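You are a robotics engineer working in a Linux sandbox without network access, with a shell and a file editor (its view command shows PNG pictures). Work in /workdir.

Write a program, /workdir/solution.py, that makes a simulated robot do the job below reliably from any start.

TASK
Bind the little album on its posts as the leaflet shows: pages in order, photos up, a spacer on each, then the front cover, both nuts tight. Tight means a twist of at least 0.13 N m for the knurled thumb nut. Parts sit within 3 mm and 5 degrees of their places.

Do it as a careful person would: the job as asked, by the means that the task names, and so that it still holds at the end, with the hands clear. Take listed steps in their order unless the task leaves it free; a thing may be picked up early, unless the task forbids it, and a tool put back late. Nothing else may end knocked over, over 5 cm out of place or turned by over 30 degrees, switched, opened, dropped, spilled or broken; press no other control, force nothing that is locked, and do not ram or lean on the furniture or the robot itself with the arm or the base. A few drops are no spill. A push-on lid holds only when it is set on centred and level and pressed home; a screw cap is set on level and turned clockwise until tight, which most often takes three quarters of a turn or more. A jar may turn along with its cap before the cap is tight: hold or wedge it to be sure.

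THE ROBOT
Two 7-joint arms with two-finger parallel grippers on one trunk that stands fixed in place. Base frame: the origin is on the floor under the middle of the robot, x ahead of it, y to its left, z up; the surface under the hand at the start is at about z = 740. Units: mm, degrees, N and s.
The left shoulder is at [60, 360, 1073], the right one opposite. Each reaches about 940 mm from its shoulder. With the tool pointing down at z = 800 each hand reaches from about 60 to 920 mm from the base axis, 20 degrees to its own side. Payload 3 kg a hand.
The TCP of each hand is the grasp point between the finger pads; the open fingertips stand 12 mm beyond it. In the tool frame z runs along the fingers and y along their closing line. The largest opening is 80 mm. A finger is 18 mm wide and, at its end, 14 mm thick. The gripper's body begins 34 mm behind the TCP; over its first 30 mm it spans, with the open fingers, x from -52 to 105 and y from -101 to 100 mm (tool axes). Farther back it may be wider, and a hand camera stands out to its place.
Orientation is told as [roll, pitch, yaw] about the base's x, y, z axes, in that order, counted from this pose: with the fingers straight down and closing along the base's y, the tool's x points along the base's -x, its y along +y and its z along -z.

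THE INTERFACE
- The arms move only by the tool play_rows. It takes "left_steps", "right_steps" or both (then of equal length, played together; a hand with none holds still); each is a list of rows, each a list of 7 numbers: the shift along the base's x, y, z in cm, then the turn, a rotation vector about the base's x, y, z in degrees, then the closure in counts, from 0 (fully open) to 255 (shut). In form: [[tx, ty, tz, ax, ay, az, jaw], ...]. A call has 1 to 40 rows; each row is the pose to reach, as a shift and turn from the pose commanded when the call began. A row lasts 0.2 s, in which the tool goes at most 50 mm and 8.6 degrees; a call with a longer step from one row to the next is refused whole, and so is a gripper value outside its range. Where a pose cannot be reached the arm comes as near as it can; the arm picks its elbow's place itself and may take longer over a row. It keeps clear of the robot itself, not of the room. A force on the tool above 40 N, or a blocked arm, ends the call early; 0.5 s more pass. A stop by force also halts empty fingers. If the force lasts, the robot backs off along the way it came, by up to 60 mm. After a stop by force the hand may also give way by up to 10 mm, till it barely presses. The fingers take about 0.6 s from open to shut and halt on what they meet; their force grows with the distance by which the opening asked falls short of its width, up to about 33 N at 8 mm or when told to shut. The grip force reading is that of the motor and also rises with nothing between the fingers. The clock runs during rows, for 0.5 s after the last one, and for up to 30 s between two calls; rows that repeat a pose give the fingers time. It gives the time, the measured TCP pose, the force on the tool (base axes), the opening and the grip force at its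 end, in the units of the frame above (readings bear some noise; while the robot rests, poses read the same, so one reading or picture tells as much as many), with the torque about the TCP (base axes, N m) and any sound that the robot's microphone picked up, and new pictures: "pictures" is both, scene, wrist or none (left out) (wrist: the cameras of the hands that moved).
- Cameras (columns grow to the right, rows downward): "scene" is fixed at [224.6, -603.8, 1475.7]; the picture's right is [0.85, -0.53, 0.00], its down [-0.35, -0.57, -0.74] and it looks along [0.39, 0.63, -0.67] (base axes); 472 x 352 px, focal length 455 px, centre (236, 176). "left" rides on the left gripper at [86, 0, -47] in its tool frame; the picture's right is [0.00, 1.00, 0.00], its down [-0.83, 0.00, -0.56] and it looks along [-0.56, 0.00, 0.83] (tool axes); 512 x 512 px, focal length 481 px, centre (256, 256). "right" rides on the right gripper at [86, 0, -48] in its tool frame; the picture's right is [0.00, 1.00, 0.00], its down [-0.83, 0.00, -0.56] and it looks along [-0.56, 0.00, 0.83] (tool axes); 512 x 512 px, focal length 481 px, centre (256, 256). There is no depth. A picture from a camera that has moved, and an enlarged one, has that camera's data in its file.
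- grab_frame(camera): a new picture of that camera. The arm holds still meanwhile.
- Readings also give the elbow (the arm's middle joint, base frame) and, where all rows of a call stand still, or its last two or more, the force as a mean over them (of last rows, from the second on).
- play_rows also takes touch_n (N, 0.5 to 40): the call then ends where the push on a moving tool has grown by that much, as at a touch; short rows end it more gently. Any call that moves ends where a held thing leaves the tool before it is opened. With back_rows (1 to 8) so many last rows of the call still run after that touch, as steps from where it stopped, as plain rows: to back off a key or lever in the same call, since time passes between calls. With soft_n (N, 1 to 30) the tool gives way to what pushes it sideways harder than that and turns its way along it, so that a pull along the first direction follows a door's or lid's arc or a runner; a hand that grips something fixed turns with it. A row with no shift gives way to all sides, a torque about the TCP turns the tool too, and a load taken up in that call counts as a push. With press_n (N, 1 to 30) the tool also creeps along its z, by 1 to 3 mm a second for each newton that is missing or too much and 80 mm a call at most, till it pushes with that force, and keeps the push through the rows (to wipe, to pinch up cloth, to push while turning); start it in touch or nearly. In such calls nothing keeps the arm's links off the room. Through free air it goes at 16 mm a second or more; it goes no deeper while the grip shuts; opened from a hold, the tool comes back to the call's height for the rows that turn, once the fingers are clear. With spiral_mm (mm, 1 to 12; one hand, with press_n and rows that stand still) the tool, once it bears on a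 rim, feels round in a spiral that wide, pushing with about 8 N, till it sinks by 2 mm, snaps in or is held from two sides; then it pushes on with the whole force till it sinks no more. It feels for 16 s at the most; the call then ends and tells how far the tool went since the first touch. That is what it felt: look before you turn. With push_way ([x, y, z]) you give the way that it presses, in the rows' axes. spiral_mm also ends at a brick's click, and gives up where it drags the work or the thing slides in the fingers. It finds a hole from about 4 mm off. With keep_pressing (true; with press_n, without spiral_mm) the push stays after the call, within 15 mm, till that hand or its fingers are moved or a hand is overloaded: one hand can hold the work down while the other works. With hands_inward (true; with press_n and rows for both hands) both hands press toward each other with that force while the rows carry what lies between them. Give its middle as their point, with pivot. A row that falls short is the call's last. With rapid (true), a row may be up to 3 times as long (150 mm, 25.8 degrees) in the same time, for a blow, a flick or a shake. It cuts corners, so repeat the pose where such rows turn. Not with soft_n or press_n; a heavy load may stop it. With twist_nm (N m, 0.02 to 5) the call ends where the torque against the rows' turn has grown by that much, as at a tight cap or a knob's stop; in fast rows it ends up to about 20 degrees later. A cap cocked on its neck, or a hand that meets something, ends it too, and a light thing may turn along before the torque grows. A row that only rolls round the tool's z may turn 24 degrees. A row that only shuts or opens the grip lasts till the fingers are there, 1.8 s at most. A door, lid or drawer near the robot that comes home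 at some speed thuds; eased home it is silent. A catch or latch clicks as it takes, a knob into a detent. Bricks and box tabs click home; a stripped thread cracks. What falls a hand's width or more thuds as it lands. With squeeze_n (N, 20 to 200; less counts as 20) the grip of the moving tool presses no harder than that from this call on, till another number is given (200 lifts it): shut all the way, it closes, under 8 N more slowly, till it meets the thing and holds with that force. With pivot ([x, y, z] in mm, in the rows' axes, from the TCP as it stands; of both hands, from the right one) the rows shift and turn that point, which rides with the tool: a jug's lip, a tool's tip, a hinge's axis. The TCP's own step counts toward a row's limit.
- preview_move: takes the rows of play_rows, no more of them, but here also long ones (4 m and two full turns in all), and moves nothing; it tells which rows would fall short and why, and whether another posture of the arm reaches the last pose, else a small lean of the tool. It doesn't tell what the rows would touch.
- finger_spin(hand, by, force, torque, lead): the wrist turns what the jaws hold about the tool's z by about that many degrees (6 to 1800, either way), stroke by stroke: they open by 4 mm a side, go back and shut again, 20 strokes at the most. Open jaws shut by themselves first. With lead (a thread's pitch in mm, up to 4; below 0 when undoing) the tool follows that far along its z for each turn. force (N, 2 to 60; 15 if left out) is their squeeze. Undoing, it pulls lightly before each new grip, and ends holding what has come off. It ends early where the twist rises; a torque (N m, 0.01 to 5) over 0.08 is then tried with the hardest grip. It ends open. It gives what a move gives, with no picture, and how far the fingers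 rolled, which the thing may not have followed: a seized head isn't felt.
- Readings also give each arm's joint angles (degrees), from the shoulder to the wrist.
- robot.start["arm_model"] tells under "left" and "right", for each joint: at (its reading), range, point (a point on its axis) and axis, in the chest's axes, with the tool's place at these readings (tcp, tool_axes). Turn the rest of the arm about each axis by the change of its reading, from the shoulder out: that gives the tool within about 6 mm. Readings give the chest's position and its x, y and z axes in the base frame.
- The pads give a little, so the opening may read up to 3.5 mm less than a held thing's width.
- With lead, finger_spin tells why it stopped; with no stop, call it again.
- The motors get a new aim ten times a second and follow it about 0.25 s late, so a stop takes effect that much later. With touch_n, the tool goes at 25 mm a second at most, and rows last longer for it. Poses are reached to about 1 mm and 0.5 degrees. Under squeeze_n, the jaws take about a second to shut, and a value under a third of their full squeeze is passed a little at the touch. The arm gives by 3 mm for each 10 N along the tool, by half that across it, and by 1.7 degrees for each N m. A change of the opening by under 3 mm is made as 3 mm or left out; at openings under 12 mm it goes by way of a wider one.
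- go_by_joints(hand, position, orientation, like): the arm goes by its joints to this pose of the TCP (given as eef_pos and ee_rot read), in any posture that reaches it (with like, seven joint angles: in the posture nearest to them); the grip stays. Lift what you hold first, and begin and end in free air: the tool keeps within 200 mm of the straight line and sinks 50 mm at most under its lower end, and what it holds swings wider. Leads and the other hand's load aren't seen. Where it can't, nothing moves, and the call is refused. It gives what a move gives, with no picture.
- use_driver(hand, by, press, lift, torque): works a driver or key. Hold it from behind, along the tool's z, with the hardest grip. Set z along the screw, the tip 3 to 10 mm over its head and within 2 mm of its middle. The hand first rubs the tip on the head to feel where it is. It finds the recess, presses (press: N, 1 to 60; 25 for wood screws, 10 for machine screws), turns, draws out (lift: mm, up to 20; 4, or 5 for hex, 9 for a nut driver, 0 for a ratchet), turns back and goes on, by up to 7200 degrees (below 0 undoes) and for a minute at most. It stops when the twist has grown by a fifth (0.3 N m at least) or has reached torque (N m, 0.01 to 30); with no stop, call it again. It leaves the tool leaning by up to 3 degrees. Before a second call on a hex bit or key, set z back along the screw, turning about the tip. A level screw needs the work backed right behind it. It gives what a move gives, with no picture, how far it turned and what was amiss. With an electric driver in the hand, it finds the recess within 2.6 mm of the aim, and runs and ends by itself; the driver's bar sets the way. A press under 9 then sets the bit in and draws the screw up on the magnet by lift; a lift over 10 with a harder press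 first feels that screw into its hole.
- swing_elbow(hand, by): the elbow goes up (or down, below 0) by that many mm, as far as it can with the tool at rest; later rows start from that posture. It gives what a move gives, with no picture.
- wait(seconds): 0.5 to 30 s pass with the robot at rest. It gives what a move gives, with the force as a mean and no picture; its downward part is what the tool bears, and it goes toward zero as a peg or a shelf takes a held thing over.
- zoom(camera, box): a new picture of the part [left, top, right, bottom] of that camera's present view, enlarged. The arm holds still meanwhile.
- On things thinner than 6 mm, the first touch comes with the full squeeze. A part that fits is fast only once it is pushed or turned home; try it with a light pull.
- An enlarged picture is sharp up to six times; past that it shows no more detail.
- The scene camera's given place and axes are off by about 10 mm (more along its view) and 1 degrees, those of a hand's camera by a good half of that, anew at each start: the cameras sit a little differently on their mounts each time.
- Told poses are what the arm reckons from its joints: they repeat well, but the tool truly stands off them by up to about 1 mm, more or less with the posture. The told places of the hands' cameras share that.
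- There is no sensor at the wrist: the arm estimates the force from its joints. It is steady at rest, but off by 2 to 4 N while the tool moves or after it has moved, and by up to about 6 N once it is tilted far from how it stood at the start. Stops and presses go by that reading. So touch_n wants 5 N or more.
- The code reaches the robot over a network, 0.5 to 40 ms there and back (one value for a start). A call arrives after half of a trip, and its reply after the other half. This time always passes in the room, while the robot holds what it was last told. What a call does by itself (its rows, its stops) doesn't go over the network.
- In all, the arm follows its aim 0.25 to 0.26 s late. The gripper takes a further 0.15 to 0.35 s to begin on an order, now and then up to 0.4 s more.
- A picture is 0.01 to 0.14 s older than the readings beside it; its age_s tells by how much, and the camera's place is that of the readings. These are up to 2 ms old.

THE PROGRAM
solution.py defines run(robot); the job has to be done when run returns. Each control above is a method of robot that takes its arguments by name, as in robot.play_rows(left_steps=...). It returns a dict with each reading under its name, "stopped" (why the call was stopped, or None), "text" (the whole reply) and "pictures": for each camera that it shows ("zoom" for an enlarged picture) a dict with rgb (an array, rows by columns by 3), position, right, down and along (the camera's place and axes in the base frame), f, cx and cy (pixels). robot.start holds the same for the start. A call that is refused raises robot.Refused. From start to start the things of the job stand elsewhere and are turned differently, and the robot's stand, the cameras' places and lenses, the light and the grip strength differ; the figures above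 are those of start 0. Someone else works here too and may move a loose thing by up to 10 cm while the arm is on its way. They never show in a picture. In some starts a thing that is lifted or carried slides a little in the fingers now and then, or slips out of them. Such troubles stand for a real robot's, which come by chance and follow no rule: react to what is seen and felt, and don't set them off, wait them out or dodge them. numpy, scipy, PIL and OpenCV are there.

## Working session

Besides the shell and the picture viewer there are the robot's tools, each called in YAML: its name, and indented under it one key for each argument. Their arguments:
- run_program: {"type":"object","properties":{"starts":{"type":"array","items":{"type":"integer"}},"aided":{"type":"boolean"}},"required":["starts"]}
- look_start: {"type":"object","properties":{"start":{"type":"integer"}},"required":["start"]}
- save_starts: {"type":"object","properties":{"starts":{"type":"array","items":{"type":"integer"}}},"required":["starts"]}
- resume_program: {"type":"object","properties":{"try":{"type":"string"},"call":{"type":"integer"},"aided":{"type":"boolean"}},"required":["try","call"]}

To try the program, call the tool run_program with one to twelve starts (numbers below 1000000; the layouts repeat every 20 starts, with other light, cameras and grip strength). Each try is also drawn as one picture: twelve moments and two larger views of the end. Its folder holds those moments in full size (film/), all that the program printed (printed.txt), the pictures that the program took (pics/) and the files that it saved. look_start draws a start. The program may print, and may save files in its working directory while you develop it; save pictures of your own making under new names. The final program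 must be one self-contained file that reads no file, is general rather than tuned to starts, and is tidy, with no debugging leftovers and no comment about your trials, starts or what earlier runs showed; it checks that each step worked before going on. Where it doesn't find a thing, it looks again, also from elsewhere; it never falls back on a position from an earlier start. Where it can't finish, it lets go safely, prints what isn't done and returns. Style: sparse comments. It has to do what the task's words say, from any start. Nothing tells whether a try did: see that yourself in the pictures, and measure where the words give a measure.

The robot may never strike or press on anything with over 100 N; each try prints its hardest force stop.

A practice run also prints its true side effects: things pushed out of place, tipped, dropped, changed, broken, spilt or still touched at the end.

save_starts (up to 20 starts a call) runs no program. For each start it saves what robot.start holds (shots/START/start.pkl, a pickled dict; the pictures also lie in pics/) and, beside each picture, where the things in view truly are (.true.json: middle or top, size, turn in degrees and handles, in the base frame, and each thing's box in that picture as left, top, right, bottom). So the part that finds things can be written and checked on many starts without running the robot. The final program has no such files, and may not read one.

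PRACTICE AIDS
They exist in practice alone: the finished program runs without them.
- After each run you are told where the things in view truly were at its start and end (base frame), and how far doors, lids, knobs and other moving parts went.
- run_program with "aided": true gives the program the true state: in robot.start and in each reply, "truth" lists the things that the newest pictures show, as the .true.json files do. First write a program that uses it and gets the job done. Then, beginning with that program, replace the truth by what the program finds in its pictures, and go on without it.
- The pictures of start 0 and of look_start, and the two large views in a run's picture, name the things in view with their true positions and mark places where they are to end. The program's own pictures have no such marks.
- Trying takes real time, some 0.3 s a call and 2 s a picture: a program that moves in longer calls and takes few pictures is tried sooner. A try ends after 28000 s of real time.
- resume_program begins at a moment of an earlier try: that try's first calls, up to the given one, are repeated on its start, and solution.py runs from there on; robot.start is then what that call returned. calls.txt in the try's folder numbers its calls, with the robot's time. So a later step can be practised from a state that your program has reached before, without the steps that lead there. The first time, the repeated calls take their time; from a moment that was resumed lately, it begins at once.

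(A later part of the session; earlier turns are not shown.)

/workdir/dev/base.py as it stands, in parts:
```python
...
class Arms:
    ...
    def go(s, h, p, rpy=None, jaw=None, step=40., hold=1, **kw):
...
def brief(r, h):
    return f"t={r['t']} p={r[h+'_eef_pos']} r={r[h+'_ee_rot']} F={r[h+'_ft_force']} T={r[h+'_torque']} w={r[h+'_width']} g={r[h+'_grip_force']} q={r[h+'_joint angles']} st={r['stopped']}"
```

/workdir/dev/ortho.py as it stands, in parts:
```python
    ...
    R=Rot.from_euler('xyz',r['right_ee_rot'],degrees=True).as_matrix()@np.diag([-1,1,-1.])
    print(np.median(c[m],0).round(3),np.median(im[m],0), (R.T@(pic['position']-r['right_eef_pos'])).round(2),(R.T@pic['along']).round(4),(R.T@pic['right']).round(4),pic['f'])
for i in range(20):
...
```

View /tmp/a.png

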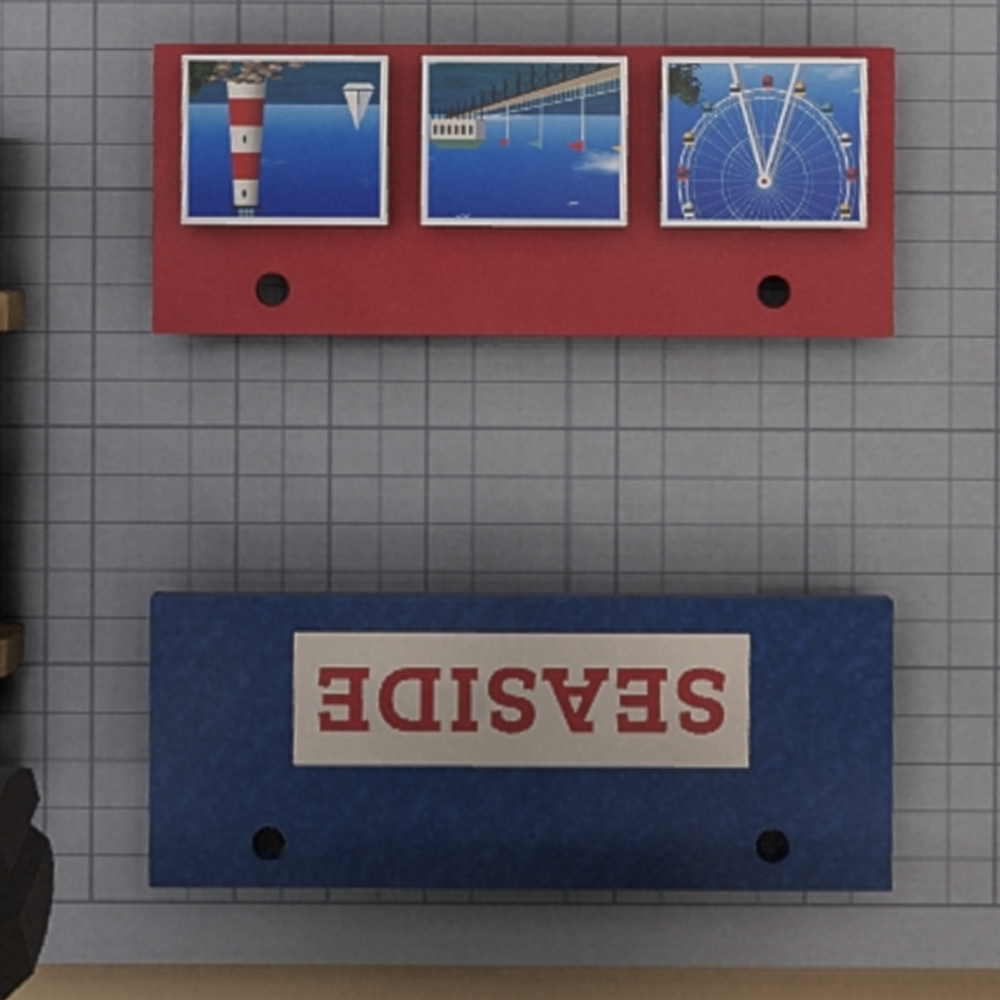

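```bash
cd /workdir; cat > dev/p1_vision.py <<'EOF'
import numpy as np
import cv2
from scipy.spatial.transform import Rotation

# Part frame: origin under the middle, x along the length, y toward the holes, z up. Sizes in mm.
LENGTH, HOLE_X, HOLE_R = 148.0, 50.0, 3.3
POST_R, POST_TOP = 2.5, 52.0
NUT_R, NUT_H = 9.0, 11.0
PAGES = ('red', 'yellow', 'green', 'teal', 'pink')
# log(R/G), log(B/G) after balancing on the grey board
TINT = {'red': (0.88, 0.02), 'yellow': (0.27, -1.02), 'green': (-0.49, -0.54), 'teal': (-0.63, 0.01),
        'pink': (0.44, 0.12), 'spacer': (0.31, -0.39), 'cover': (-0.24, 0.38), 'back': (-0.24, 0.38),
        'nut': (0.25, -0.95)}
DOWN = np.diag([-1.0, 1.0, -1.0])
UP = np.array([0.0, 0.0, 1.0])


def width_of(kind):
    return 18.0 if kind == 'spacer' else 58.0


def thickness_of(kind):
    return 4.0 if kind == 'spacer' else 3.0


def hole_y(kind):
    return 0.0 if kind == 'spacer' else 20.0


def pose(p=(0, 0, 0), R=None):
    T = np.eye(4)
    T[:3, 3] = p
    if R is not None:
        T[:3, :3] = R
    return T


def turn(axis, degrees):
    axis = np.asarray(axis, float)
    return Rotation.from_rotvec(axis / np.linalg.norm(axis) * degrees, degrees=True).as_matrix()


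def twist(v):
    return pose(v[:3], Rotation.from_rotvec(v[3:], degrees=True).as_matrix())


def untwist(T):
    return np.r_[T[:3, 3], Rotation.from_matrix(T[:3, :3]).as_rotvec(degrees=True)]


def inv(T):
    return pose(-T[:3, :3].T @ T[:3, 3], T[:3, :3].T)


def apply(T, P):
    return np.asarray(P, float) @ T[:3, :3].T + T[:3, 3]


def unit(v):
    v = np.asarray(v, float)
    return v / (np.linalg.norm(v, axis=-1, keepdims=True) + 1e-12)


def heading(T):
    return np.degrees(np.arctan2(T[1, 0], T[0, 0]))


def tilt(T):
    return np.degrees(np.arccos(min(1.0, abs(T[2, 2]))))


def wrap(degrees):
    return (degrees + 180.0) % 360.0 - 180.0


def chroma(rgb):
    c = np.log(np.maximum(rgb, 0) + 4.0)
    return np.stack([c[..., 0] - c[..., 1], c[..., 2] - c[..., 1]], -1)


def likeness(rgb, kind):
    c = chroma(rgb)
    t = np.array(TINT[kind]) * 0.95
    size = np.linalg.norm(t)
    along = c @ t / size
    across = np.abs(c[..., 0] * t[1] - c[..., 1] * t[0]) / size
    strong = np.clip((along / size - 0.3) / 0.35, 0, 1)
    if kind not in ('red', 'yellow', 'nut'):
        strong = strong * np.clip(((3.2 if kind in ('cover', 'back') else 2.2) - along / size) / 0.5, 0, 1)
    return (strong * np.exp(-(across / (0.04 + 0.26 * np.abs(along))) ** 4)).astype(np.float32)


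def board_grey(rgb, guess=None):
    """The board's colour in a picture: the bluest of the big dull patches, or the one nearest a guess."""
    px = cv2.resize(rgb, (96, 96), interpolation=cv2.INTER_AREA).reshape(-1, 3)
    px = px[(px.min(1) > 35) & (px.max(1) < 254)]
    if len(px) < 200:
        return np.zeros(2) if guess is None else guess
    c = chroma(px)
    count, edges, _ = np.histogram2d(c[:, 0], c[:, 1], bins=90, range=[[-0.45, 0.45]] * 2)
    count = cv2.GaussianBlur(count, (0, 0), 1.5)
    peaks = (edges[:-1] + 0.005)[np.argwhere((count == cv2.dilate(count, np.ones((5, 5)))) & (count > 0))]
    share = np.array([(np.linalg.norm(c - p, axis=1) < 0.04).mean() for p in peaks])
    if guess is None:
        ok = (share > 0.06) & (peaks[:, 1] < 0.25) & (peaks[:, 0] > -0.2)
        rank = peaks[:, 1] - peaks[:, 0] + 0.2 * share
    else:
        off = np.linalg.norm(peaks - guess, axis=1)
        ok = (share > 0.02) & (off < 0.13)
        rank = 0.15 * share - off
    if not ok.any():
        return np.zeros(2) if guess is None else guess
    best = peaks[ok][np.argmax(rank[ok])]
    return c[np.linalg.norm(c - best, axis=1) < 0.04].mean(0)


class View:
    """One picture with its camera. `fix` corrects the told camera pose."""

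    def __init__(self, pic, fix=None, grey=None, fingers=None):
        u, _, vt = np.linalg.svd(np.column_stack([pic['right'], pic['down'], pic['along']]))
        self.told = pose(pic['position'], u @ vt)
        self.f, self.c = float(pic['f']), np.array([pic['cx'], pic['cy']], float) - 0.5
        rgb = pic['rgb'].astype(np.float32)
        self.grey = board_grey(rgb, grey)
        gain = np.exp([-self.grey[0], 0.0, -self.grey[1]]).astype(np.float32)
        self.img = cv2.GaussianBlur(rgb * gain, (0, 0), 0.7)
        self.size = np.array(rgb.shape[1::-1])
        self.free = np.ones(rgb.shape[:2], np.uint8)
        self.set_fix(np.eye(4) if fix is None else fix)
        for corners in fingers or ():
            self.cover_up(corners)

    def set_fix(self, fix):
        self.T = self.told @ fix
        self.eye = self.T[:3, 3]

    def cover_up(self, corners):
        uv = np.clip(self.px(corners), -5000, 5000).astype(np.int32)
        cv2.fillConvexPoly(self.free, cv2.convexHull(uv), 0)

    def depth(self, P):
        return (np.asarray(P) - self.eye) @ self.T[:3, 2]

    def px(self, P):
        Q = (np.asarray(P, float) - self.eye) @ self.T[:3, :3]
        return Q[..., :2] / np.maximum(Q[..., 2:], 1.0) * self.f + self.c

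    def hit(self, uv, z):
        d = (np.asarray(uv, float) - self.c) / self.f
        d = np.concatenate([d, np.ones(d.shape[:-1] + (1,))], -1) @ self.T[:3, :3].T
        return self.eye + d * ((z - self.eye[2]) / np.minimum(d[..., 2:], -0.2))

    def at(self, uv):
        m = np.clip(uv, -10, 4000).astype(np.float32).reshape(-1, uv.shape[-2], 2)
        return cv2.remap(self.img, m, None, cv2.INTER_LINEAR, borderMode=cv2.BORDER_REPLICATE).reshape(
            uv.shape[:-1] + (3,))

    def shows(self, uv, margin=2):
        inside = np.all((uv >= margin) & (uv <= self.size - 1 - margin), -1)
        ij = np.clip(np.round(uv), 0, self.size - 1).astype(int)
        return inside & (self.free[ij[..., 1], ij[..., 0]] > 0)

    def plan(self, centre, half, z, step):
        """The picture laid flat on the plane at height z: points, colours and where they are seen."""
        g = np.arange(-round(half / step), round(half / step) + 1) * step
        P = np.stack(np.meshgrid(centre[0] + g, centre[1] + g, [z], indexing='ij'), -1)[:, :, 0]
        uv = self.px(P)
        return P, self.at(uv), self.shows(uv) & (self.depth(P) > 20)


def stencil(kind, x, y):
    """Masks in the part frame: bare face, pictured face, and the ring around the part."""
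    out = np.maximum(np.abs(x) - LENGTH / 2, np.abs(y) - width_of(kind) / 2)
    ring = (out > 3) & (out < 12)
    if kind in PAGES:
        marked = (np.abs(x) < 66) & (y > -24) & (y < 5)
        bare = (out < -1) & ((y > 10) | (np.abs(x) > 69))
    elif kind == 'cover':
        marked = (np.abs(x) < 42) & (y > -19) & (y < 3)
        bare = (out < -1) & ((np.abs(x) > 47) | (y > 8) | (y < -23))
    else:
        marked = np.zeros(x.shape, bool)
        bare = out < -1
    return bare, marked, ring


def spot_parts(view, kind, centre, half, z, most=1, step=2.0):
    """Rough poses of flat parts of one kind around a centre, best first, as (score, pose)."""
    top = z + thickness_of(kind)
    P, rgb, seen = view.plan(centre, half + 88, top, step)
    seen = seen.astype(np.float32)
    like = likeness(rgb, kind) * seen
    if like.sum() * step ** 2 < 300:
        return []
    c = chroma(rgb)
    if kind in PAGES:
        mark = np.clip((c[..., 1] - c[..., 0] - 0.2) / 0.3, 0, 1).astype(np.float32) * seen * (1 - like)
    else:
        mark = seen - like
    n = int(92 / step)
    gx, gy = np.meshgrid(*[np.arange(-n, n + 1) * step] * 2, indexing='ij')
    best = np.full(seen.shape, -1.0, np.float32)
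    best_angle = np.zeros(seen.shape, np.float32)

    def mean(img, mask):
        k = mask.astype(np.float32) / mask.sum()
        share = cv2.filter2D(seen, -1, k, borderType=cv2.BORDER_CONSTANT)
        return cv2.filter2D(img, -1, k, borderType=cv2.BORDER_CONSTANT) / np.maximum(share, 0.55)

    for angle in np.arange(-180, 0 if kind in ('spacer', 'back') else 180, 5.0):
        ca, sa = np.cos(np.radians(angle)), np.sin(np.radians(angle))
        bare, marked, ring = stencil(kind, gx * ca + gy * sa, gy * ca - gx * sa)
        score = mean(like, bare)
        if marked.any():
            score = score * (0.45 + 0.55 * np.minimum(mean(mark, marked) / 0.6, 1))
        score = score - 1.3 * mean(like, ring)
        better = score > best
        best[better], best_angle[better] = score[better], angle
    best[np.abs(P[..., :2] - np.asarray(centre)[:2]).max(-1) > half] = -1
    found = []
    while len(found) < most and best.max() > 0.3:
        i = np.unravel_index(np.argmax(best), best.shape)
        T = pose([P[i][0], P[i][1], z], turn(UP, best_angle[i]))
        found.append((float(best[i]), T))
        local = apply(inv(T), P)
        best[(np.abs(local[..., 0]) < 110) & (np.abs(local[..., 1]) < width_of(kind))] = -1
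    return found


def outline(kind):
    """Points on a part's top edges, the way out of the material there, and which belong to holes."""
    a, b = LENGTH / 2, width_of(kind) / 2
    P, N = [], []
    for s in (-1, 1):
        P += [(x, s * b) for x in np.arange(-a + 2, a - 1, 3.0)]
        N += [(0, s)] * (len(P) - len(N))
        P += [(s * a, y) for y in np.arange(-b + 2, b - 1, 2.0)]
        N += [(s, 0)] * (len(P) - len(N))
    sides = len(P)
    for s in (-1, 1) if kind != 'back' else ():
        for t in np.arange(24) * np.pi / 12:
            P.append((s * HOLE_X + HOLE_R * np.cos(t), hole_y(kind) + HOLE_R * np.sin(t)))
            N.append((-np.cos(t), -np.sin(t)))
    n = len(P)
    return np.c_[P, np.full(n, thickness_of(kind))], np.c_[N, np.zeros(n)], np.arange(n) >= sides


class Edges:
    """Measured edge points: model points P, pixels uv, normals n in the picture and weights w."""

    def __init__(self, view, P, uv, n, w, tried):
        self.view, self.P, self.uv, self.n, self.w, self.tried = view, P, uv, n, w, tried

    def misfit(self, T):
        return ((self.view.px(apply(T, self.P)) - self.uv) * self.n).sum(1)


def profiles(view, T, P, N, along, reach):
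    """Colours along the picture normals of model edge points, within `reach` mm to both sides."""
    W = apply(T, P)
    uv = view.px(W)
    t = unit(view.px(W + 0.1 * along @ T[:3, :3].T) - uv)
    n = np.c_[t[:, 1], -t[:, 0]]
    out = ((view.px(W + 0.1 * N @ T[:3, :3].T) - uv) * n).sum(1) * 10
    n *= np.where(out < 0, -1, 1)[:, None]
    half = np.maximum(np.abs(out) * reach, 3.0)
    ok = view.shows(uv - n * half[:, None]) & view.shows(uv + n * half[:, None]) & (view.depth(W) > 20)
    steps = int(np.ceil(2 * half[ok].max())) + 4 if ok.any() else 5
    s = np.arange(-steps, steps + 1) * 0.5
    line = uv[:, None] + n[:, None] * s[None, :, None]
    colours = sum(view.at(line + k * t[:, None]) for k in (-1.0, 0.0, 1.0)) / 3
    return uv, n, s, colours, np.abs(s)[None] <= half[:, None], ok


def peak(g, i):
    rows = np.arange(len(g))
    i = np.clip(i, 1, g.shape[1] - 2)
    a, b, c = g[rows, i - 1], g[rows, i], g[rows, i + 1]
    return i + np.clip(0.5 * (a - c) / np.minimum(a - 2 * b + c, -1e-6), -1, 1)


def slope(colours):
    d = np.zeros_like(colours)
    d[:, 2:-2] = colours[:, 4:] - colours[:, :-4]
    return d


def part_edges(view, kind, T, reach):
    """Far off, the part's edge is where its colour ends; near, the first clear step from inside."""
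    P, N, hole = outline(kind)
    eye = apply(inv(T), view.eye)
    facing = (((eye - P) * N).sum(1) > 0) & ~hole
    rough = reach > 2
    if rough:
        P[facing, 2] = 0
    uv, n, s, colours, within, ok = profiles(view, T, P, N, np.cross(N, UP), reach)
    like = likeness(colours, kind)
    rows = np.arange(len(P))
    if rough:
        k = 9
        total = np.pad(np.cumsum(like, 1), ((0, 0), (k, k)), mode='edge')
        g = (2 * total[:, k:-k] - total[:, :-2 * k] - total[:, 2 * k:]) / k * within
        i = g.argmax(1)
        ok &= ~hole
        good = g[rows, i] > 0.35
    else:
        g = np.linalg.norm(slope(colours), axis=2)
        top = (g >= np.roll(g, 1, 1)) & (g > np.roll(g, -1, 1)) & within & (np.roll(like, 6, 1) > 0.25)
        strong = top & (g > np.maximum(0.4 * (g * top).max(1, keepdims=True), 7.0))
        i = strong.argmax(1)
        good = strong.any(1)
    uv = uv + n * (s[0] + 0.5 * peak(g, i))[:, None]
    w = np.where(facing & (not rough), 0.25, 1.0)
    keep = ok & good
    return Edges(view, P[keep], uv[keep], n[keep], w[keep], ok.sum())


def solve(residuals, prior, sigma, scale, rounds=6):
    """Robust Gauss-Newton from zero. residuals(x) gives pixels and weights; x is drawn toward prior."""
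    x = np.zeros(len(sigma))
    for _ in range(rounds):
        r, w = residuals(x)
        J = np.column_stack([(residuals(x + 1e-3 * e)[0] - r) * 1e3 for e in np.eye(len(x))])
        w = w / (1 + (r / scale) ** 2) ** 2 / 2.0 ** 2
        H = J.T @ (J * w[:, None]) + np.diag(1 / sigma ** 2)
        x = x - np.linalg.solve(H, J.T @ (w * r) + (x - prior) / sigma ** 2)
    return x, np.sqrt(np.diag(np.linalg.inv(H)))


def stack_up(edges, T):
    return np.concatenate([e.misfit(T) for e in edges]), np.concatenate([e.w for e in edges])


def refine(measure, T0, sigma, reaches):
    """Fits a pose to the edges that measure(T, reach) finds. Gives the pose, the share that fits, the spread."""
    T, sigma = T0, np.array(sigma, float)
    for reach in reaches:
        edges = measure(T, reach)
        if sum(len(e.P) for e in edges) < 12:
            return T, 0.0, sigma
        zoom = np.mean([e.view.f / max(e.view.depth(T[:3, 3]), 50) for e in edges])
        x, spread = solve(lambda v: stack_up(edges, T @ twist(v)), untwist(inv(T) @ T0), sigma,
                          max(1.2, 0.7 * reach * zoom))
        T = T @ twist(x)
    fits = np.abs(stack_up(edges, T)[0]) < max(1.0, 0.3 * zoom)
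    return T, fits.sum() / max(30, sum(e.tried for e in edges)), spread


def fit_part(views, kind, T, sigma=(8, 8, 3, 2, 2, 8), reaches=(7, 4, 2.5, 1.6, 1.0, 0.7)):
    return refine(lambda X, reach: [part_edges(v, kind, X, reach) for v in views], T, sigma, reaches)
EOF
cat > dev/t1.py <<'EOF'
import sys,time; sys.path.insert(0,'dev')
from p1_vision import *
import pickle
np.set_printoptions(precision=2,suppress=True,linewidth=200)
for k in range(10):
    r=pickle.load(open(f'runs/005_start2/c{k}.pkl','rb')); v=View(r['pictures']['right'])
    for kind in ('red','cover','teal','spacer','back','pink'):
        t=time.time()
        for sc,T in spot_parts(v,kind,[600,-250],200,764,most=3):
            T2,q,sp=fit_part([v],kind,T)
            print(k,kind,round(sc,2),T[:3,3],heading(T).round(1),'->',T2[:3,3],heading(T2).round(2),tilt(T2).round(2),round(q,2),sp,round(time.time()-t,2))
EOF
python3 dev/t1.py
```

```text
0 red 0.98 [ 588. -276.  764.] -90.0 -> [ 588.66 -275.43  761.51] -90.22 0.17 0.99 [0.27 0.15 0.25 0.52 0.6  0.29] 1.22
0 cover 0.98 [ 696. -276.  764.] -90.0 -> [ 699.04 -275.9   762.24] -90.24 0.18 0.97 [0.26 0.39 0.34 0.41 0.48 0.48] 1.27
0 cover 0.37 [ 696. -158.  764.] 90.0 -> [ 697.92 -156.81  763.85] 90.05 0.68 0.31 [1.25 3.49 2.63 1.17 1.74 2.44] 1.28
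0 cover 0.36 [ 694. -394.  764.] 90.0 -> [ 696.12 -394.99  763.91] 89.1 0.62 0.29 [1.07 3.53 2.62 1.18 1.74 2.45] 1.3
0 spacer 0.95 [ 642. -388.  764.] -180.0 -> [ 646.08 -389.5   763.54] 179.96 0.85 0.99 [2.32 1.56 2.47 1.52 1.09 0.73] 0.48
0 spacer 0.75 [ 744. -222.  764.] -90.0 -> [ 748.13 -222.23  764.75] -90.23 0.52 0.39 [0.92 2.59 1.96 1.66 1.44 1.97] 0.5
0 spacer 0.36 [ 746. -332.  764.] -90.0 -> [ 745.1  -326.85  763.82] -90.76 0.06 0.16 [2.71 3.52 2.66 1.8  1.89 2.52] 0.52
0 back 0.67 [ 696. -276.  764.] -90.0 -> [ 699.1  -275.89  762.2 ] -90.25 0.18 1.0 [0.27 0.42 0.35 0.42 0.51 0.48] 0.5
1 red 0.86 [ 590. -274.  764.] -90.0 -> [ 588.53 -275.21  761.58] -90.21 0.35 1.0 [0.33 0.19 0.74 1.52 1.04 0.29] 1.3
1 cover 0.99 [ 698. -276.  764.] -90.0 -> [ 699.02 -275.67  762.04] -90.22 0.62 0.95 [0.27 0.38 0.54 0.66 0.76 0.48] 1.28
1 cover 0.38 [ 696. -394.  764.] 90.0 -> [ 696.92 -394.52  764.19] 89.48 0.09 0.31 [1.31 2.98 2.67 1.47 1.83 2.32] 1.29
1 spacer 0.79 [ 592. -148.  764.] -180.0 -> [ 591.87 -142.5   764.25] 177.21 0.14 0.26 [1.64 1.67 2.89 1.98 1.9  1.63] 0.43
1 spacer 0.62 [ 754. -168.  764.] -90.0 -> [ 755.59 -168.27  764.13] -91.95 0.14 0.22 [2.84 2.45 2.76 1.95 1.91 1.72] 0.45
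1 spacer 0.57 [ 650. -378.  764.] -10.0 -> [ 646.66 -385.78  764.15] -3.87 0.51 0.75 [1.8  2.07 2.76 1.93 1.33 1.85] 0.46
1 back 0.67 [ 698. -276.  764.] -90.0 -> [ 699.11 -275.65  762.  ] -90.17 0.56 0.92 [0.29 0.42 0.57 0.67 0.78 0.48] 0.42
2 red 0.96 [ 588. -274.  764.] -90.0 -> [ 588.87 -275.82  761.52] -90.19 0.15 1.0 [0.28 0.28 0.57 0.71 0.64 0.4 ] 1.27
2 cover 0.92 [ 696. -276.  764.] -90.0 -> [ 699.33 -276.26  762.26] -90.26 0.13 0.95 [0.21 0.48 0.34 0.33 0.37 0.45] 1.25
2 spacer 0.94 [ 642. -388.  764.] -180.0 -> [ 647.65 -390.58  762.35] 179.55 1.12 0.93 [1.37 0.97 1.65 1.38 0.66 0.4 ] 0.44
2 spacer 0.67 [ 740. -198.  764.] -90.0 -> [ 743.33 -211.17  763.54] -89.21 0.82 0.43 [1.23 4.15 2.48 1.62 1.82 3.08] 0.45
2 spacer 0.48 [ 740. -308.  764.] -90.0 -> [ 742.24 -299.68  764.26] -89.46 0.9 0.24 [0.99 2.85 1.72 1.72 1.44 2.42] 0.47
2 back 0.63 [ 694. -276.  764.] -90.0 -> [ 699.31 -276.25  762.25] -90.27 0.15 1.0 [0.22 0.51 0.36 0.34 0.39 0.46] 0.45
3 red 0.97 [ 590. -290.  764.] -90.0 -> [ 590.85 -288.17  761.19] -90.23 0.39 1.0 [0.27 0.09 0.53 0.83 0.41 0.13] 1.27
3 cover 0.54 [ 690. -290.  764.] 90.0 -> [ 688.53 -289.22  763.52] 89.57 0.67 0.31 [2.23 1.97 2.78 1.94 1.58 1.78] 1.28
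3 cover 0.48 [632. -76. 764.] 90.0 -> [631.59 -74.68 763.64] 89.81 0.21 0.47 [3.2  0.45 1.63 1.82 1.49 0.54] 1.3
3 cover 0.43 [ 570. -294.  764.] -90.0 -> [ 567.5  -296.46  764.42] -90.24 0.66 0.36 [1.56 0.17 2.67 1.79 1.29 0.24] 1.32
3 teal 0.49 [ 484. -290.  764.] -90.0 -> [ 481.59 -288.65  763.13] -89.9 1.19 1.0 [1.68 1.3  2.62 1.45 0.99 0.53] 1.29
3 spacer 0.84 [468. -82. 764.] -90.0 -> [463.93 -82.74 763.78] -89.78 0.93 0.74 [3.58 1.74 2.32 1.58 0.61 0.49] 0.47
3 spacer 0.45 [ 668. -164.  764.] -180.0 -> [ 667.98 -164.42  764.36] -179.98 0.59 0.35 [0.63 2.84 2.6  1.63 1.86 2.14] 0.48
3 spacer 0.33 [ 462. -192.  764.] -100.0 -> [ 458.01 -193.23  763.93] -96.41 0.54 0.33 [3.   3.9  2.65 1.98 1.48 3.95] 0.5
3 back 0.78 [630. -78. 764.] -90.0 -> [631.6  -77.49 763.61] -90.16 0.09 0.86 [2.55 0.44 1.52 1.35 1.47 0.53] 0.47
3 back 0.39 [ 690. -290.  764.] -90.0 -> [ 690.   -290.29  763.97] -89.95 0.02 0.33 [2.82 8.   2.89 1.96 1.95 1.88] 0.49
4 red 0.96 [ 590. -290.  764.] -90.0 -> [ 591.   -287.94  761.27] -90.26 0.35 1.0 [0.18 0.07 0.26 0.54 0.19 0.08] 1.34
4 cover 0.32 [ 570. -298.  764.] -90.0 -> [ 567.65 -293.15  763.34] -90.24 2.56 0.34 [0.75 0.14 1.74 1.84 1.04 0.14] 1.26
4 spacer 0.42 [ 668. -166.  764.] -175.0 -> [ 668.14 -164.98  764.39] -179.53 0.51 0.31 [0.61 3.8  2.36 1.92 1.73 2.86] 0.43
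5 red 0.99 [ 592. -288.  764.] -90.0 -> [ 590.69 -288.15  761.47] -90.25 0.54 1.0 [0.54 0.19 1.11 1.26 1.1  0.27] 1.28
5 cover 0.71 [ 698. -288.  764.] -90.0 -> [ 700.33 -289.14  763.93] -90.18 0.87 0.85 [1.16 0.95 2.53 1.17 1.41 0.77] 1.29
5 cover 0.42 [ 570. -294.  764.] -90.0 -> [ 567.28 -296.32  764.45] -90.28 0.51 0.36 [1.09 0.34 2.72 1.93 1.5  0.48] 1.31
5 cover 0.41 [632. -80. 764.] 90.0 -> [631.49 -78.98 763.84] 89.92 0.23 0.66 [1.67 0.41 1.62 1.07 0.46 0.32] 1.33
5 teal 0.7 [ 484. -288.  764.] -90.0 -> [ 481.39 -288.45  763.31] -90.02 0.81 1.0 [1.13 1.11 2.69 1.56 1.18 0.63] 1.32
5 spacer 0.98 [466. -82. 764.] -90.0 -> [463.04 -80.11 762.94] -89.91 1.27 0.99 [2.58 1.5  2.39 1.53 0.6  0.42] 0.48
5 spacer 0.87 [ 752. -134.  764.] -95.0 -> [ 755.19 -134.43  765.11] -90.34 0.42 0.0 [8. 8. 3. 2. 2. 8.] 0.48
5 spacer 0.71 [ 432. -104.  764.] -90.0 -> [ 430.23 -104.45  764.18] -86.24 0.22 0.24 [3.53 1.86 2.67 1.99 1.69 1.57] 0.5
5 back 0.92 [630. -80. 764.] -90.0 -> [631.49 -78.99 763.85] -90.09 0.23 0.87 [1.67 0.41 1.62 1.07 0.46 0.32] 0.45
5 back 0.5 [ 698. -288.  764.] -90.0 -> [ 699.97 -289.5   763.99] -89.93 0.47 0.91 [1.78 1.15 2.93 1.67 1.83 0.89] 0.46
5 pink 0.31 [ 594. -288.  764.] -90.0 -> [ 590.72 -288.19  761.61] -90.23 0.6 0.74 [0.65 0.23 1.28 1.85 1.19 0.31] 1.26
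6 red 0.98 [ 588. -276.  764.] -90.0 -> [ 588.94 -275.72  761.3 ] -90.22 0.28 1.0 [0.27 0.16 0.26 0.51 0.6  0.31] 1.25
6 cover 0.98 [ 696. -276.  764.] -90.0 -> [ 699.34 -276.15  762.03] -90.26 0.03 0.97 [0.25 0.41 0.34 0.4  0.47 0.48] 1.29
6 cover 0.37 [ 698. -162.  764.] 90.0 -> [ 697.93 -157.25  763.95] 89.76 0.43 0.31 [1.28 3.61 2.62 1.14 1.73 2.47] 1.31
6 cover 0.35 [ 692. -394.  764.] 90.0 -> [ 695.95 -395.12  764.3 ] 89.29 0.55 0.29 [1.08 3.6  2.62 1.14 1.73 2.39] 1.33
6 spacer 0.96 [ 644. -388.  764.] -180.0 -> [ 646.56 -389.73  763.39] 179.71 1.13 0.98 [2.51 1.57 2.44 1.5  1.11 0.74] 0.46
6 spacer 0.73 [ 744. -222.  764.] -90.0 -> [ 747.74 -224.49  764.13] -90.31 0.61 0.36 [1.25 2.93 2.09 1.7  1.33 1.9 ] 0.48
6 spacer 0.35 [ 800. -388.  764.] -20.0 -> [ 804.22 -389.12  764.87] -20.57 0.39 0.15 [4.65 0.38 2.67 2.   1.91 0.6 ] 0.49
6 back 0.67 [ 696. -276.  764.] -90.0 -> [ 699.38 -276.16  762.01] -90.25 0.06 1.0 [0.27 0.44 0.36 0.41 0.5  0.49] 0.49
7 red 0.99 [ 600. -272.  764.] -90.0 -> [ 601.29 -273.41  761.34] -90.25 0.41 1.0 [0.27 0.09 0.55 0.83 0.44 0.14] 1.28
7 cover 0.36 [ 674. -272.  764.] -85.0 -> [ 674.04 -272.39  764.07] -90.23 0.28 0.0 [8. 8. 3. 2. 2. 8.] 1.31
7 cover 0.34 [ 580. -268.  764.] -90.0 -> [ 578.09 -266.21  763.81] -90.28 0.18 0.27 [2.84 0.28 2.89 1.94 1.95 0.29] 1.33
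7 teal 0.7 [ 492. -272.  764.] -90.0 -> [ 491.89 -271.93  763.1 ] -90.55 1.01 1.0 [1.67 1.13 2.62 1.21 1.   0.47] 1.43
7 spacer 0.91 [ 660. -384.  764.] -180.0 -> [ 660.64 -387.94  761.88] 179.43 1.19 0.98 [0.3  1.31 1.22 1.16 1.18 1.27] 0.48
7 spacer 0.83 [ 656. -436.  764.] -180.0 -> [ 660.38 -442.4   762.17] 178.93 0.94 0.86 [0.37 1.84 1.34 1.16 1.24 1.71] 0.5
7 spacer 0.31 [ 744. -402.  764.] -25.0 -> [ 743.27 -389.39  761.91] -2.76 1.36 0.53 [2.84 2.94 2.68 1.66 1.88 2.31] 0.51
7 back 0.31 [ 688. -274.  764.] -90.0 -> [ 688.02 -272.56  763.84] -90.65 0.09 0.25 [2.86 8.   2.88 1.96 1.95 2.25] 0.5
8 red 0.99 [ 600. -272.  764.] -90.0 -> [ 601.51 -273.52  761.77] -90.3 0.52 1.0 [0.53 0.2  1.17 1.24 1.15 0.29] 1.33
8 cover 0.59 [ 702. -274.  764.] 90.0 -> [ 703.71 -273.42  763.79] 89.68 0.34 0.33 [1.67 1.85 2.87 1.98 1.82 1.31] 1.46
8 cover 0.35 [ 732. -384.  764.] -60.0 -> [ 736.   -383.35  764.17] -64.75 0.11 0.0 [8. 8. 3. 2. 2. 8.] 1.47
8 teal 0.96 [ 492. -272.  764.] -90.0 -> [ 492.1  -272.28  763.29] -90.52 0.76 1.0 [1.11 0.98 2.7  1.51 1.2  0.63] 1.4
8 spacer 0.95 [ 660. -386.  764.] -180.0 -> [ 660.81 -388.19  762.29] 179.34 0.55 1.0 [0.31 0.98 1.41 1.38 1.09 0.77] 0.48
8 spacer 0.92 [ 660. -440.  764.] -180.0 -> [ 660.55 -443.05  762.05] 179.26 0.77 0.98 [0.34 1.4  1.49 1.32 1.14 1.09] 0.49
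8 spacer 0.54 [ 440. -430.  764.] -95.0 -> [ 437.66 -430.21  764.25] -92.56 0.05 0.22 [3.97 2.07 2.71 1.92 1.86 2.01] 0.51
8 back 0.41 [ 702. -286.  764.] -90.0 -> [ 702. -286.  764.] -90.0 0.0 0.0 [8. 8. 3. 2. 2. 8.] 0.45
9 red 0.99 [ 588. -276.  764.] -90.0 -> [ 588.02 -275.41  764.29] -90.29 0.28 1.0 [0.22 0.09 0.33 1.   0.65 0.11] 1.29
9 cover 0.99 [ 698. -276.  764.] -90.0 -> [ 698.09 -275.93  765.09] -90.27 0.64 0.81 [0.31 0.26 0.41 0.85 0.84 0.43] 1.36
9 cover 0.37 [ 700. -156.  764.] 90.0 -> [ 699.06 -156.48  764.58] 89.45 0.48 0.29 [1.04 2.51 2.6  1.66 1.83 2.05] 1.38
9 cover 0.37 [ 696. -394.  764.] 90.0 -> [ 697.34 -395.1   765.2 ] 90.04 0.87 0.29 [0.94 2.42 2.6  1.67 1.83 2.07] 1.4
9 spacer 0.85 [ 630. -390.  764.] -180.0 -> [ 628.74 -391.02  763.66] 179.66 0.45 0.58 [1.58 1.34 2.61 1.61 1.87 0.97] 0.47
9 spacer 0.51 [ 756. -306.  764.] -90.0 -> [ 754.79 -304.76  763.82] -90.27 0.06 0.26 [1.59 1.92 2.88 1.99 1.93 1.35] 0.48
9 spacer 0.47 [ 760. -156.  764.] -90.0 -> [ 755.66 -158.24  763.55] -90.47 0.03 0.0 [8. 8. 3. 2. 2. 8.] 0.49
9 back 0.69 [ 698. -276.  764.] -90.0 -> [ 697.89 -275.88  765.07] -90.36 1.13 0.97 [0.34 0.28 0.44 0.8  0.88 0.42] 0.47
```

```bash
cd /workdir; cat > dev/t2.py <<'EOF'
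import sys,time; sys.path.insert(0,'dev')
from p1_vision import *
import pickle
np.set_printoptions(precision=2,suppress=True,linewidth=200)
M=pose([85.9,0.05,-47.9],np.column_stack([[0,1,0],unit([-0.8268,0,-0.5625]),unit([-0.5625,0,0.8268])]))
def calib(sel,use_tcp=False,zs=20):
    views=[]
    for k in sel:
        r=pickle.load(open(f'runs/005_start2/c{k}.pkl','rb')); v=View(r['pictures']['right'])
        if use_tcp:
            v.told[:3,3]=r['right_eef_pos']+(v.told@inv(M))[:3,:3]@M[:3,3]; v.set_fix(np.eye(4))
        views.append(v)
    parts=[('red',[595,-280],-90),('cover',[705,-280],-90),('teal',[485,-280],-90),('spacer',[655,-395],0),('spacer',[655,-450],0),('spacer',[465,-70],-90)]
    Ts=[pose([*p,764],turn(UP,a)) for k,p,a in parts]
    obs=[]
    for v in views:
        for j,(kind,_,_) in enumerate(parts):
            T,q,sp=fit_part([v],kind,Ts[j],reaches=(14,7,4,2.5,1.6,1,0.7))
            e=part_edges(v,kind,T,0.7)
            if q>0.8 and len(e.P)>50: obs.append((j,e))
    def res(x):
        for v in views: v.set_fix(twist(x[:6]))
        rs=[e.misfit(pose([0,0,x[6]])@Ts[j]@twist([x[7+3*j],x[8+3*j],0,0,0,x[9+3*j]])) for j,e in obs]
        return np.concatenate(rs),np.concatenate([e.w for j,e in obs])
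    sig=np.r_[8,8,8,1,1,1,zs,[20,20,5]*len(parts)]
    x,sp=solve(res,np.zeros(len(sig)),sig,30,rounds=4)
    x0=x
    x,sp=solve(lambda y:res(x0+y),-x0,sig,1.5,rounds=6); x=x+x0
    r,w=res(x)
    print('fix',x[:7],'sp',sp[:7],'rms',np.sqrt(np.mean(np.minimum(r**2,4))).round(3), 'tool',(M@twist(x[:6]))[:3,3])
    print('  parts',x[7:].reshape(-1,3).ravel())
    return views,x,Ts,obs,parts
views,x,Ts,obs,parts=calib(range(10))
for j,e in obs:
    if j>1: continue
    T0=pose([0,0,x[6]])@Ts[j]@twist([x[7+3*j],x[8+3*j],0,0,0,x[9+3*j]])
    T,q,sp=fit_part([e.view],parts[j][0],T0,sigma=(3,3,3,.01,.01,3),reaches=(1,0.7))
    e=part_edges(e.view,parts[j][0],T,0.7); r=e.misfit(T); P=e.P
    hole=(abs(abs(P[:,0])-50)<4)&(abs(P[:,1]-20)<4)
    print(views.index(e.view),parts[j][0],T[:3,3],heading(T).round(2),'bias hole',np.median(r[hole]).round(2),'sides',*[np.median(r[m]).round(2) if m.any() else None for m in (P[:,1]==29,P[:,1]==-29,P[:,0]==74,P[:,0]==-74)],'sd',np.std(r).round(2))
calib(range(10),True)
calib([0,3,7,9]); calib([0,3,7],zs=.01); calib([0,3],zs=.01); calib([2,4],zs=.01); calib([0,1,3,5,9]); 
EOF
python3 dev/t2.py 2>&1 | grep -v Warn
```

```text
  return _methods._mean(a, axis=axis, dtype=dtype,
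  ret = ret.dtype.type(ret / rcount)
fix [-5.23  8.32  1.2   0.05  0.07 -0.26  1.06] sp [0.18 0.22 0.19 0.04 0.06 0.06 0.19] rms 0.575 tool [ 78.35  -5.18 -51.58]
  parts [ 0.76  1.11  0.    0.7   1.99  0.06  0.83  1.09 -0.14  1.11 -0.71 -0.01  0.95 -0.36 -0.15  2.06  1.85 -0.16]
0 red [ 596.02 -280.62  765.1 ] -89.98 bias hole -0.07 sides 0.06 0.29 0.04 -0.0 sd 0.24
0 cover [ 706.44 -280.62  765.71] -89.98 bias hole -0.04 sides 0.03 0.25 -0.01 -0.02 sd 0.45
1 red [ 596.01 -280.63  765.07] -90.0 bias hole 0.02 sides 0.07 None 0.08 0.07 sd 0.17
1 cover [ 706.58 -280.68  765.67] -89.92 bias hole -0.22 sides -0.15 -0.71 0.11 0.02 sd 0.64
2 red [ 596.13 -280.94  765.1 ] -89.97 bias hole -0.02 sides 0.04 -0.02 0.06 None sd 0.18
2 cover [ 706.65 -280.92  765.66] -89.92 bias hole -0.19 sides 0.11 0.16 -0.04 0.03 sd 0.45
3 red [ 596.08 -280.78  764.33] -89.96 bias hole -0.03 sides -0.05 -0.06 None 0.31 sd 0.24
3 cover [ 706.62 -280.43  765.11] -89.85 bias hole nan sides None -0.04 None 0.08 sd 0.68
4 red [ 596.08 -280.43  764.68] -89.98 bias hole 0.15 sides -0.03 -0.08 None 0.36 sd 0.27
5 red [ 596.14 -280.83  764.54] -89.99 bias hole 0.03 sides 0.01 -0.0 None 0.08 sd 0.13
5 cover [ 706.62 -280.68  765.48] -89.85 bias hole -0.23 sides None -0.85 None 0.11 sd 0.82
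6 red [ 596.32 -280.88  764.9 ] -89.99 bias hole 0.0 sides -0.06 -0.4 0.06 0.07 sd 0.31
6 cover [ 706.77 -280.87  765.49] -89.96 bias hole -0.09 sides 0.01 0.04 0.01 0.01 sd 0.49
7 red [ 596.13 -280.76  764.74] -90.03 bias hole 0.06 sides -0.08 -0.08 0.23 None sd 0.19
7 cover [ 706.85 -281.11  765.31] -90.14 bias hole nan sides None -0.02 -0.04 None sd 0.44
8 red [ 596.09 -280.82  764.88] -90.06 bias hole 0.04 sides -0.06 -0.03 0.08 None sd 0.15
8 cover [ 706.74 -281.1   765.16] -90.16 bias hole nan sides None -0.02 -0.01 None sd 0.7
9 red [ 596.19 -280.58  764.43] -90.0 bias hole -0.01 sides 0.09 0.04 -0.02 -0.03 sd 0.15
9 cover [ 706.39 -280.57  765.16] -90.03 bias hole -0.07 sides 0.03 -1.86 0.07 0.08 sd 0.78
fix [-5.52  7.71  1.79  0.    0.14 -0.24  0.52] sp [0.18 0.22 0.19 0.04 0.06 0.06 0.19] rms 0.552 tool [ 78.52  -5.47 -50.75]
  parts [ 0.01  0.98  0.01 -0.07  1.87  0.02 -0.09  0.96  0.05  1.02  0.12 -0.01  1.02  0.42 -0.2   0.67  1.18 -0.11]
fix [-5.13  8.59  1.16  0.12 -0.04  0.02  0.94] sp [0.29 0.4  0.26 0.09 0.1  0.17 0.23] rms 0.583 tool [ 78.14  -5.08 -51.77]
  parts [ 0.71  1.14 -0.31  1.26  1.76 -0.27  0.14  0.99 -0.43  0.51 -0.94 -0.34  0.1  -0.65 -0.56  0.    0.    0.  ]
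fix [-4.87  8.01  2.12  0.1  -0.16  0.18  0.  ] sp [1.09 0.39 0.18 0.1  0.49 0.71 0.01] rms 0.54 tool [ 78.09  -4.82 -50.65]
  parts [ 0.7   1.12 -0.5   1.56  2.09 -0.54 -0.21  1.07 -0.63  0.08 -1.06 -0.63 -0.49 -0.81 -0.74  0.    0.    0.  ]
fix [-5.7   8.49  2.37  0.21  0.04  0.08 -0.  ] sp [1.25 0.48 0.22 0.12 0.52 0.76 0.01] rms 0.433 tool [ 77.54  -5.65 -50.71]
  parts [ 0.86  1.34 -0.31  1.34  2.01 -0.42  0.51  1.29 -0.54  0.32 -1.15  0.    0.    0.    0.    0.    0.    0.  ]
fix [-4.14  7.66  1.71  0.11 -0.28 -0.12 -0.  ] sp [1.11 0.44 0.28 0.11 0.53 0.77 0.01] rms 0.371 tool [ 78.61  -4.09 -50.79]
  parts [ 0.94  0.94 -0.25  1.49  2.12 -0.    0.    0.    0.    0.66 -1.52 -0.22  0.    0.    0.    0.    0.    0.  ]
fix [-5.86  8.78  1.22  0.13  0.18 -0.19  1.09] sp [0.43 0.35 0.23 0.08 0.12 0.08 0.23] rms 0.568 tool [ 77.96  -5.81 -51.83]
  parts [ 0.78  1.23 -0.02  0.73  1.8  -0.06  1.08  1.17 -0.12  1.08 -0.55 -0.05  0.    0.    0.    1.84  1.86 -0.21]
```

```bash
cd /workdir; cat dev/base.py > solution.py; cat >> solution.py <<'EOF'

def run(robot):
    a = Arms(robot)
    b = np.array([635.,-70,0]); h='right'
    a.go('left', [450, 450, 1050], [0,0,0])
    def P(r, s=''): print(s, brief(r,h))
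    # fine positioning
    a.go(h, [530,-105,830], [0,0,90], jaw=150)
    for i in range(4): P(a.go(h, [530,-105,790], [0,0,90]))
    # board push
    a.go(h, [530,-105,850], [0,0,90], jaw=255)
    a.go(h, [410,-190,850], [0,0,0])
    a.go(h, [410,-190,790], [0,0,0])
    P(a.go(h, [410,-190,745], [0,0,0], touch_n=6, step=3), 'table')
    a.go(h, [410,-190,757], [0,0,0])
    P(a.go(h, [440,-190,757], [0,0,0], touch_n=30, step=2), 'push')
    a.go(h, [405,-190,760], [0,0,0])
    a.go(h, [405,-190,850], [0,0,0])
    a.go(h, [500,-190,850], [0,0,0])
    a.go(h, [505,-190,780], [0,0,0])
    P(a.go(h, [505,-190,755], [0,0,0], touch_n=6, step=2), 'board')
    P(robot.wait(seconds=0.5))
    a.go(h, [505,-190,850], [0,0,0], jaw=150)
    r=a.go(h, [531,-105,850], [0,0,0], pictures='wrist'); print(r['truth'])
    for i in range(2): a.go(h, [531,-105,790], [0,0,0])
    P(a.go(h, [531,-105,769], [0,0,0], step=10, pictures='wrist'))
    r=a.go(h, [531,-105,769], [0,0,0], jaw=255, hold=5, pictures='wrist'); P(r,'grip')
    r=a.go(h, [531,-105,850], [0,0,0], pictures='wrist'); P(r,'lift'); print(r['truth'])
    a.go(h, [656,-120,850], [0,0,0])
    for i in range(3): P(a.go(h, [656,-120,836], [0,0,0]))
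    r=robot.grab_frame(camera=h); print([t for t in r['truth'] if 'nut' in t['name'] or 'back' in t['name']])
    r=a.go(h, [656,-120,820], [0,0,0], touch_n=5, step=1, pictures='wrist'); P(r,'touch'); print(r['text'])
    print([t for t in r['truth'] if 'nut' in t['name'] or 'back' in t['name']])
    for i in range(3):
        r=robot.finger_spin(hand=h, by=720, lead=0.8, torque=0.16); print(r['text'])
        r=robot.grab_frame(camera=h); print([t for t in r['truth'] if 'nut' in t['name'] or 'back' in t['name']])
EOF
```

```text
(no output)
```

run_program:
  starts: [2]
  aided: true

```text
start 2: the program ran to its end; ended at 195 s after 37 calls; force stops 0; side effects: none; picture: runs/006_start2/film.png
truly, at the start (base frame, mm): red album page middle [595.0, -280.0, 767.0], turned -90.0 degrees; spacer strip middle [655.0, 255.0, 766.0], turned 0.0 degrees; yellow album page middle [485.0, 140.0, 767.0], turned -90.0 degrees; spacer strip middle [655.0, 310.0, 766.0], turned 0.0 degrees; green album page middle [705.0, 140.0, 767.0], turned -90.0 degrees; spacer strip middle [655.0, -395.0, 766.0], turned 0.0 degrees; teal album page middle [485.0, -280.0, 767.0], turned -90.0 degrees; spacer strip middle [655.0, -450.0, 766.0], turned 0.0 degrees; pink album page middle [595.0, 140.0, 767.0], turned -90.0 degrees; spacer strip middle [465.0, -70.0, 766.0], turned -90.0 degrees; front cover middle [705.0, -280.0, 766.0], turned -90.0 degrees; knurled thumb nut middle [546.0, -25.0, 759.0], turned 76.0 degrees; knurled thumb nut middle [530.0, -105.0, 759.0], turned -90.0 degrees; back cover middle [635.0, -70.0, 792.0], turned -90.0 degrees; album leaflet middle [894.0, -70.0, 873.0], turned -90.0 degrees; grey project board middle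 [595.0, -70.0, 755.0], turned -90.0 degrees
truly, at the end (base frame, mm): red album page middle [596.0, -280.0, 767.0], turned -90.0 degrees; spacer strip middle [655.0, 255.0, 766.0], turned 0.0 degrees; yellow album page middle [486.0, 140.0, 767.0], turned -90.0 degrees; spacer strip middle [655.0, 310.0, 766.0], turned 0.0 degrees; green album page middle [705.0, 140.0, 767.0], turned -90.0 degrees; spacer strip middle [656.0, -395.0, 766.0], turned 0.0 degrees; teal album page middle [486.0, -280.0, 767.0], turned -90.0 degrees; spacer strip middle [656.0, -450.0, 766.0], turned 0.0 degrees; pink album page middle [595.0, 140.0, 767.0], turned -90.0 degrees; spacer strip middle [466.0, -70.0, 766.0], turned -90.0 degrees; front cover middle [706.0, -280.0, 766.0], turned -90.0 degrees; knurled thumb nut middle [547.0, -25.0, 759.0], turned 76.0 degrees; knurled thumb nut middle [656.0, -120.0, 814.0], turned -69.0 degrees; back cover middle [636.0, -70.0, 792.0], turned -90.0 degrees; grey project board middle [596.0, -70.0, 755.0], turned -90.0 degrees; album leaflet middle [894.0, -70.0, 873.0], turned -90.0 degrees
: [636.0, -70.0, 792.0], 'size': [148.0, 58.0, 52.0], 'yaw': -90.0, 'tilt': 0, 'foot_top_z': [766.0, 818.0]}]
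t: 144.8
left_eef_pos: [449.7, 449.9, 1050.3]
left_ee_rot: [0.0, 0.0, 0.0]
left_ft_force: [1.3, 0.2, 1.7]
left_mean force: [1.3, 0.1, 1.89]
left_torque: [-0.09, 0.17, -0.12]
left_width: 80.0
left_grip_force: 0.2
left_joint angles: [1.4, -25.2, -13.8, 147.0, -6.9, 57.7, -7.4]
left_elbow: [-1.9, 381.2, 1393.2]
right_eef_pos: [656.1, -120.7, 827.0]
right_ee_rot: [0.3, 0.3, -0.5]
right_ft_force: [2.0, -0.9, -0.1]
right_mean force: [1.87, -0.74, -0.28]
right_torque: [0.15, 0.27, 0.09]
right_width: 28.2
right_grip_force: 0.1
right_joint angles: [21.2, 35.5, 0.6, 105.8, 0.1, 38.9, 22.2]
right_elbow: [293.2, -267.9, 1282.1]
chest position: [-0.1, -0.0, 1073.1]
chest axes: [[1.0, 0.0, 0.0], [0.0, 1.0, 0.0], [0.0, 0.0, 1.0]]
fingers rolled: 720.0
strokes: 6
[{'name': 'knurled thumb nut', 'centre': [547.0, -25.0, 759.0], 'size': [18.0, 18.0, 11.0], 'yaw': 76.0, 'tilt': 0, 'foot_top_z': [754.0, 765.0]}, {'name': 'knurled thumb nut', 'centre': [656.0, -120.0, 816.0], 'size': [18.0, 18.0, 11.0], 'yaw': -87.0, 'tilt': 0, 'foot_top_z': [810.0, 821.0]}, {'name': 'back cover', 'centre': [636.0, -70.0, 792.0], 'size': [148.0, 58.0, 52.0], 'yaw': -90.0, 'tilt': 0, 'foot_top_z': [766.0, 818.0]}]
t: 194.5
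left_eef_pos: [449.8, 449.9, 1050.3]
left_ee_rot: [0.0, 0.0, 0.0]
left_ft_force: [1.8, 0.5, 1.4]
left_mean force: [1.82, 0.51, 1.42]
left_torque: [0.04, 0.22, -0.07]
left_width: 80.0
left_grip_force: 0.1
left_joint angles: [1.4, -25.2, -13.8, 147.0, -6.9, 57.7, -7.4]
left_elbow: [-1.9, 381.2, 1393.2]
right_eef_pos: [655.6, -120.6, 826.8]
right_ee_rot: [0.3, 0.7, -0.7]
right_ft_force: [3.2, -0.7, -0.6]
right_mean force: [3.17, -0.52, -0.65]
right_torque: [0.13, 0.26, -0.03]
right_width: 28.2
right_grip_force: 0.2
right_joint angles: [21.2, 35.5, 0.7, 105.6, 0.2, 39.3, 22.2]
right_elbow: [293.9, -268.0, 1282.1]
chest position: [-0.1, -0.0, 1073.1]
chest axes: [[1.0, 0.0, 0.0], [0.0, 1.0, 0.0], [0.0, 0.0, 1.0]]
fingers rolled: 720.0
strokes: 6
[{'name': 'knurled thumb nut', 'centre': [547.0, -25.0, 759.0], 'size': [18.0, 18.0, 11.0], 'yaw': 76.0, 'tilt': 0, 'foot_top_z': [754.0, 765.0]}, {'name': 'knurled thumb nut', 'centre': [656.0, -120.0, 814.0], 'size': [18.0, 18.0, 11.0], 'yaw': -69.0, 'tilt': 0, 'foot_top_z': [809.0, 820.0]}, {'name': 'back cover', 'centre': [636.0, -70.0, 792.0], 'size': [148.0, 58.0, 52.0], 'yaw': -90.0, 'tilt': 0, 'foot_top_z': [766.0, 818.0]}]
```

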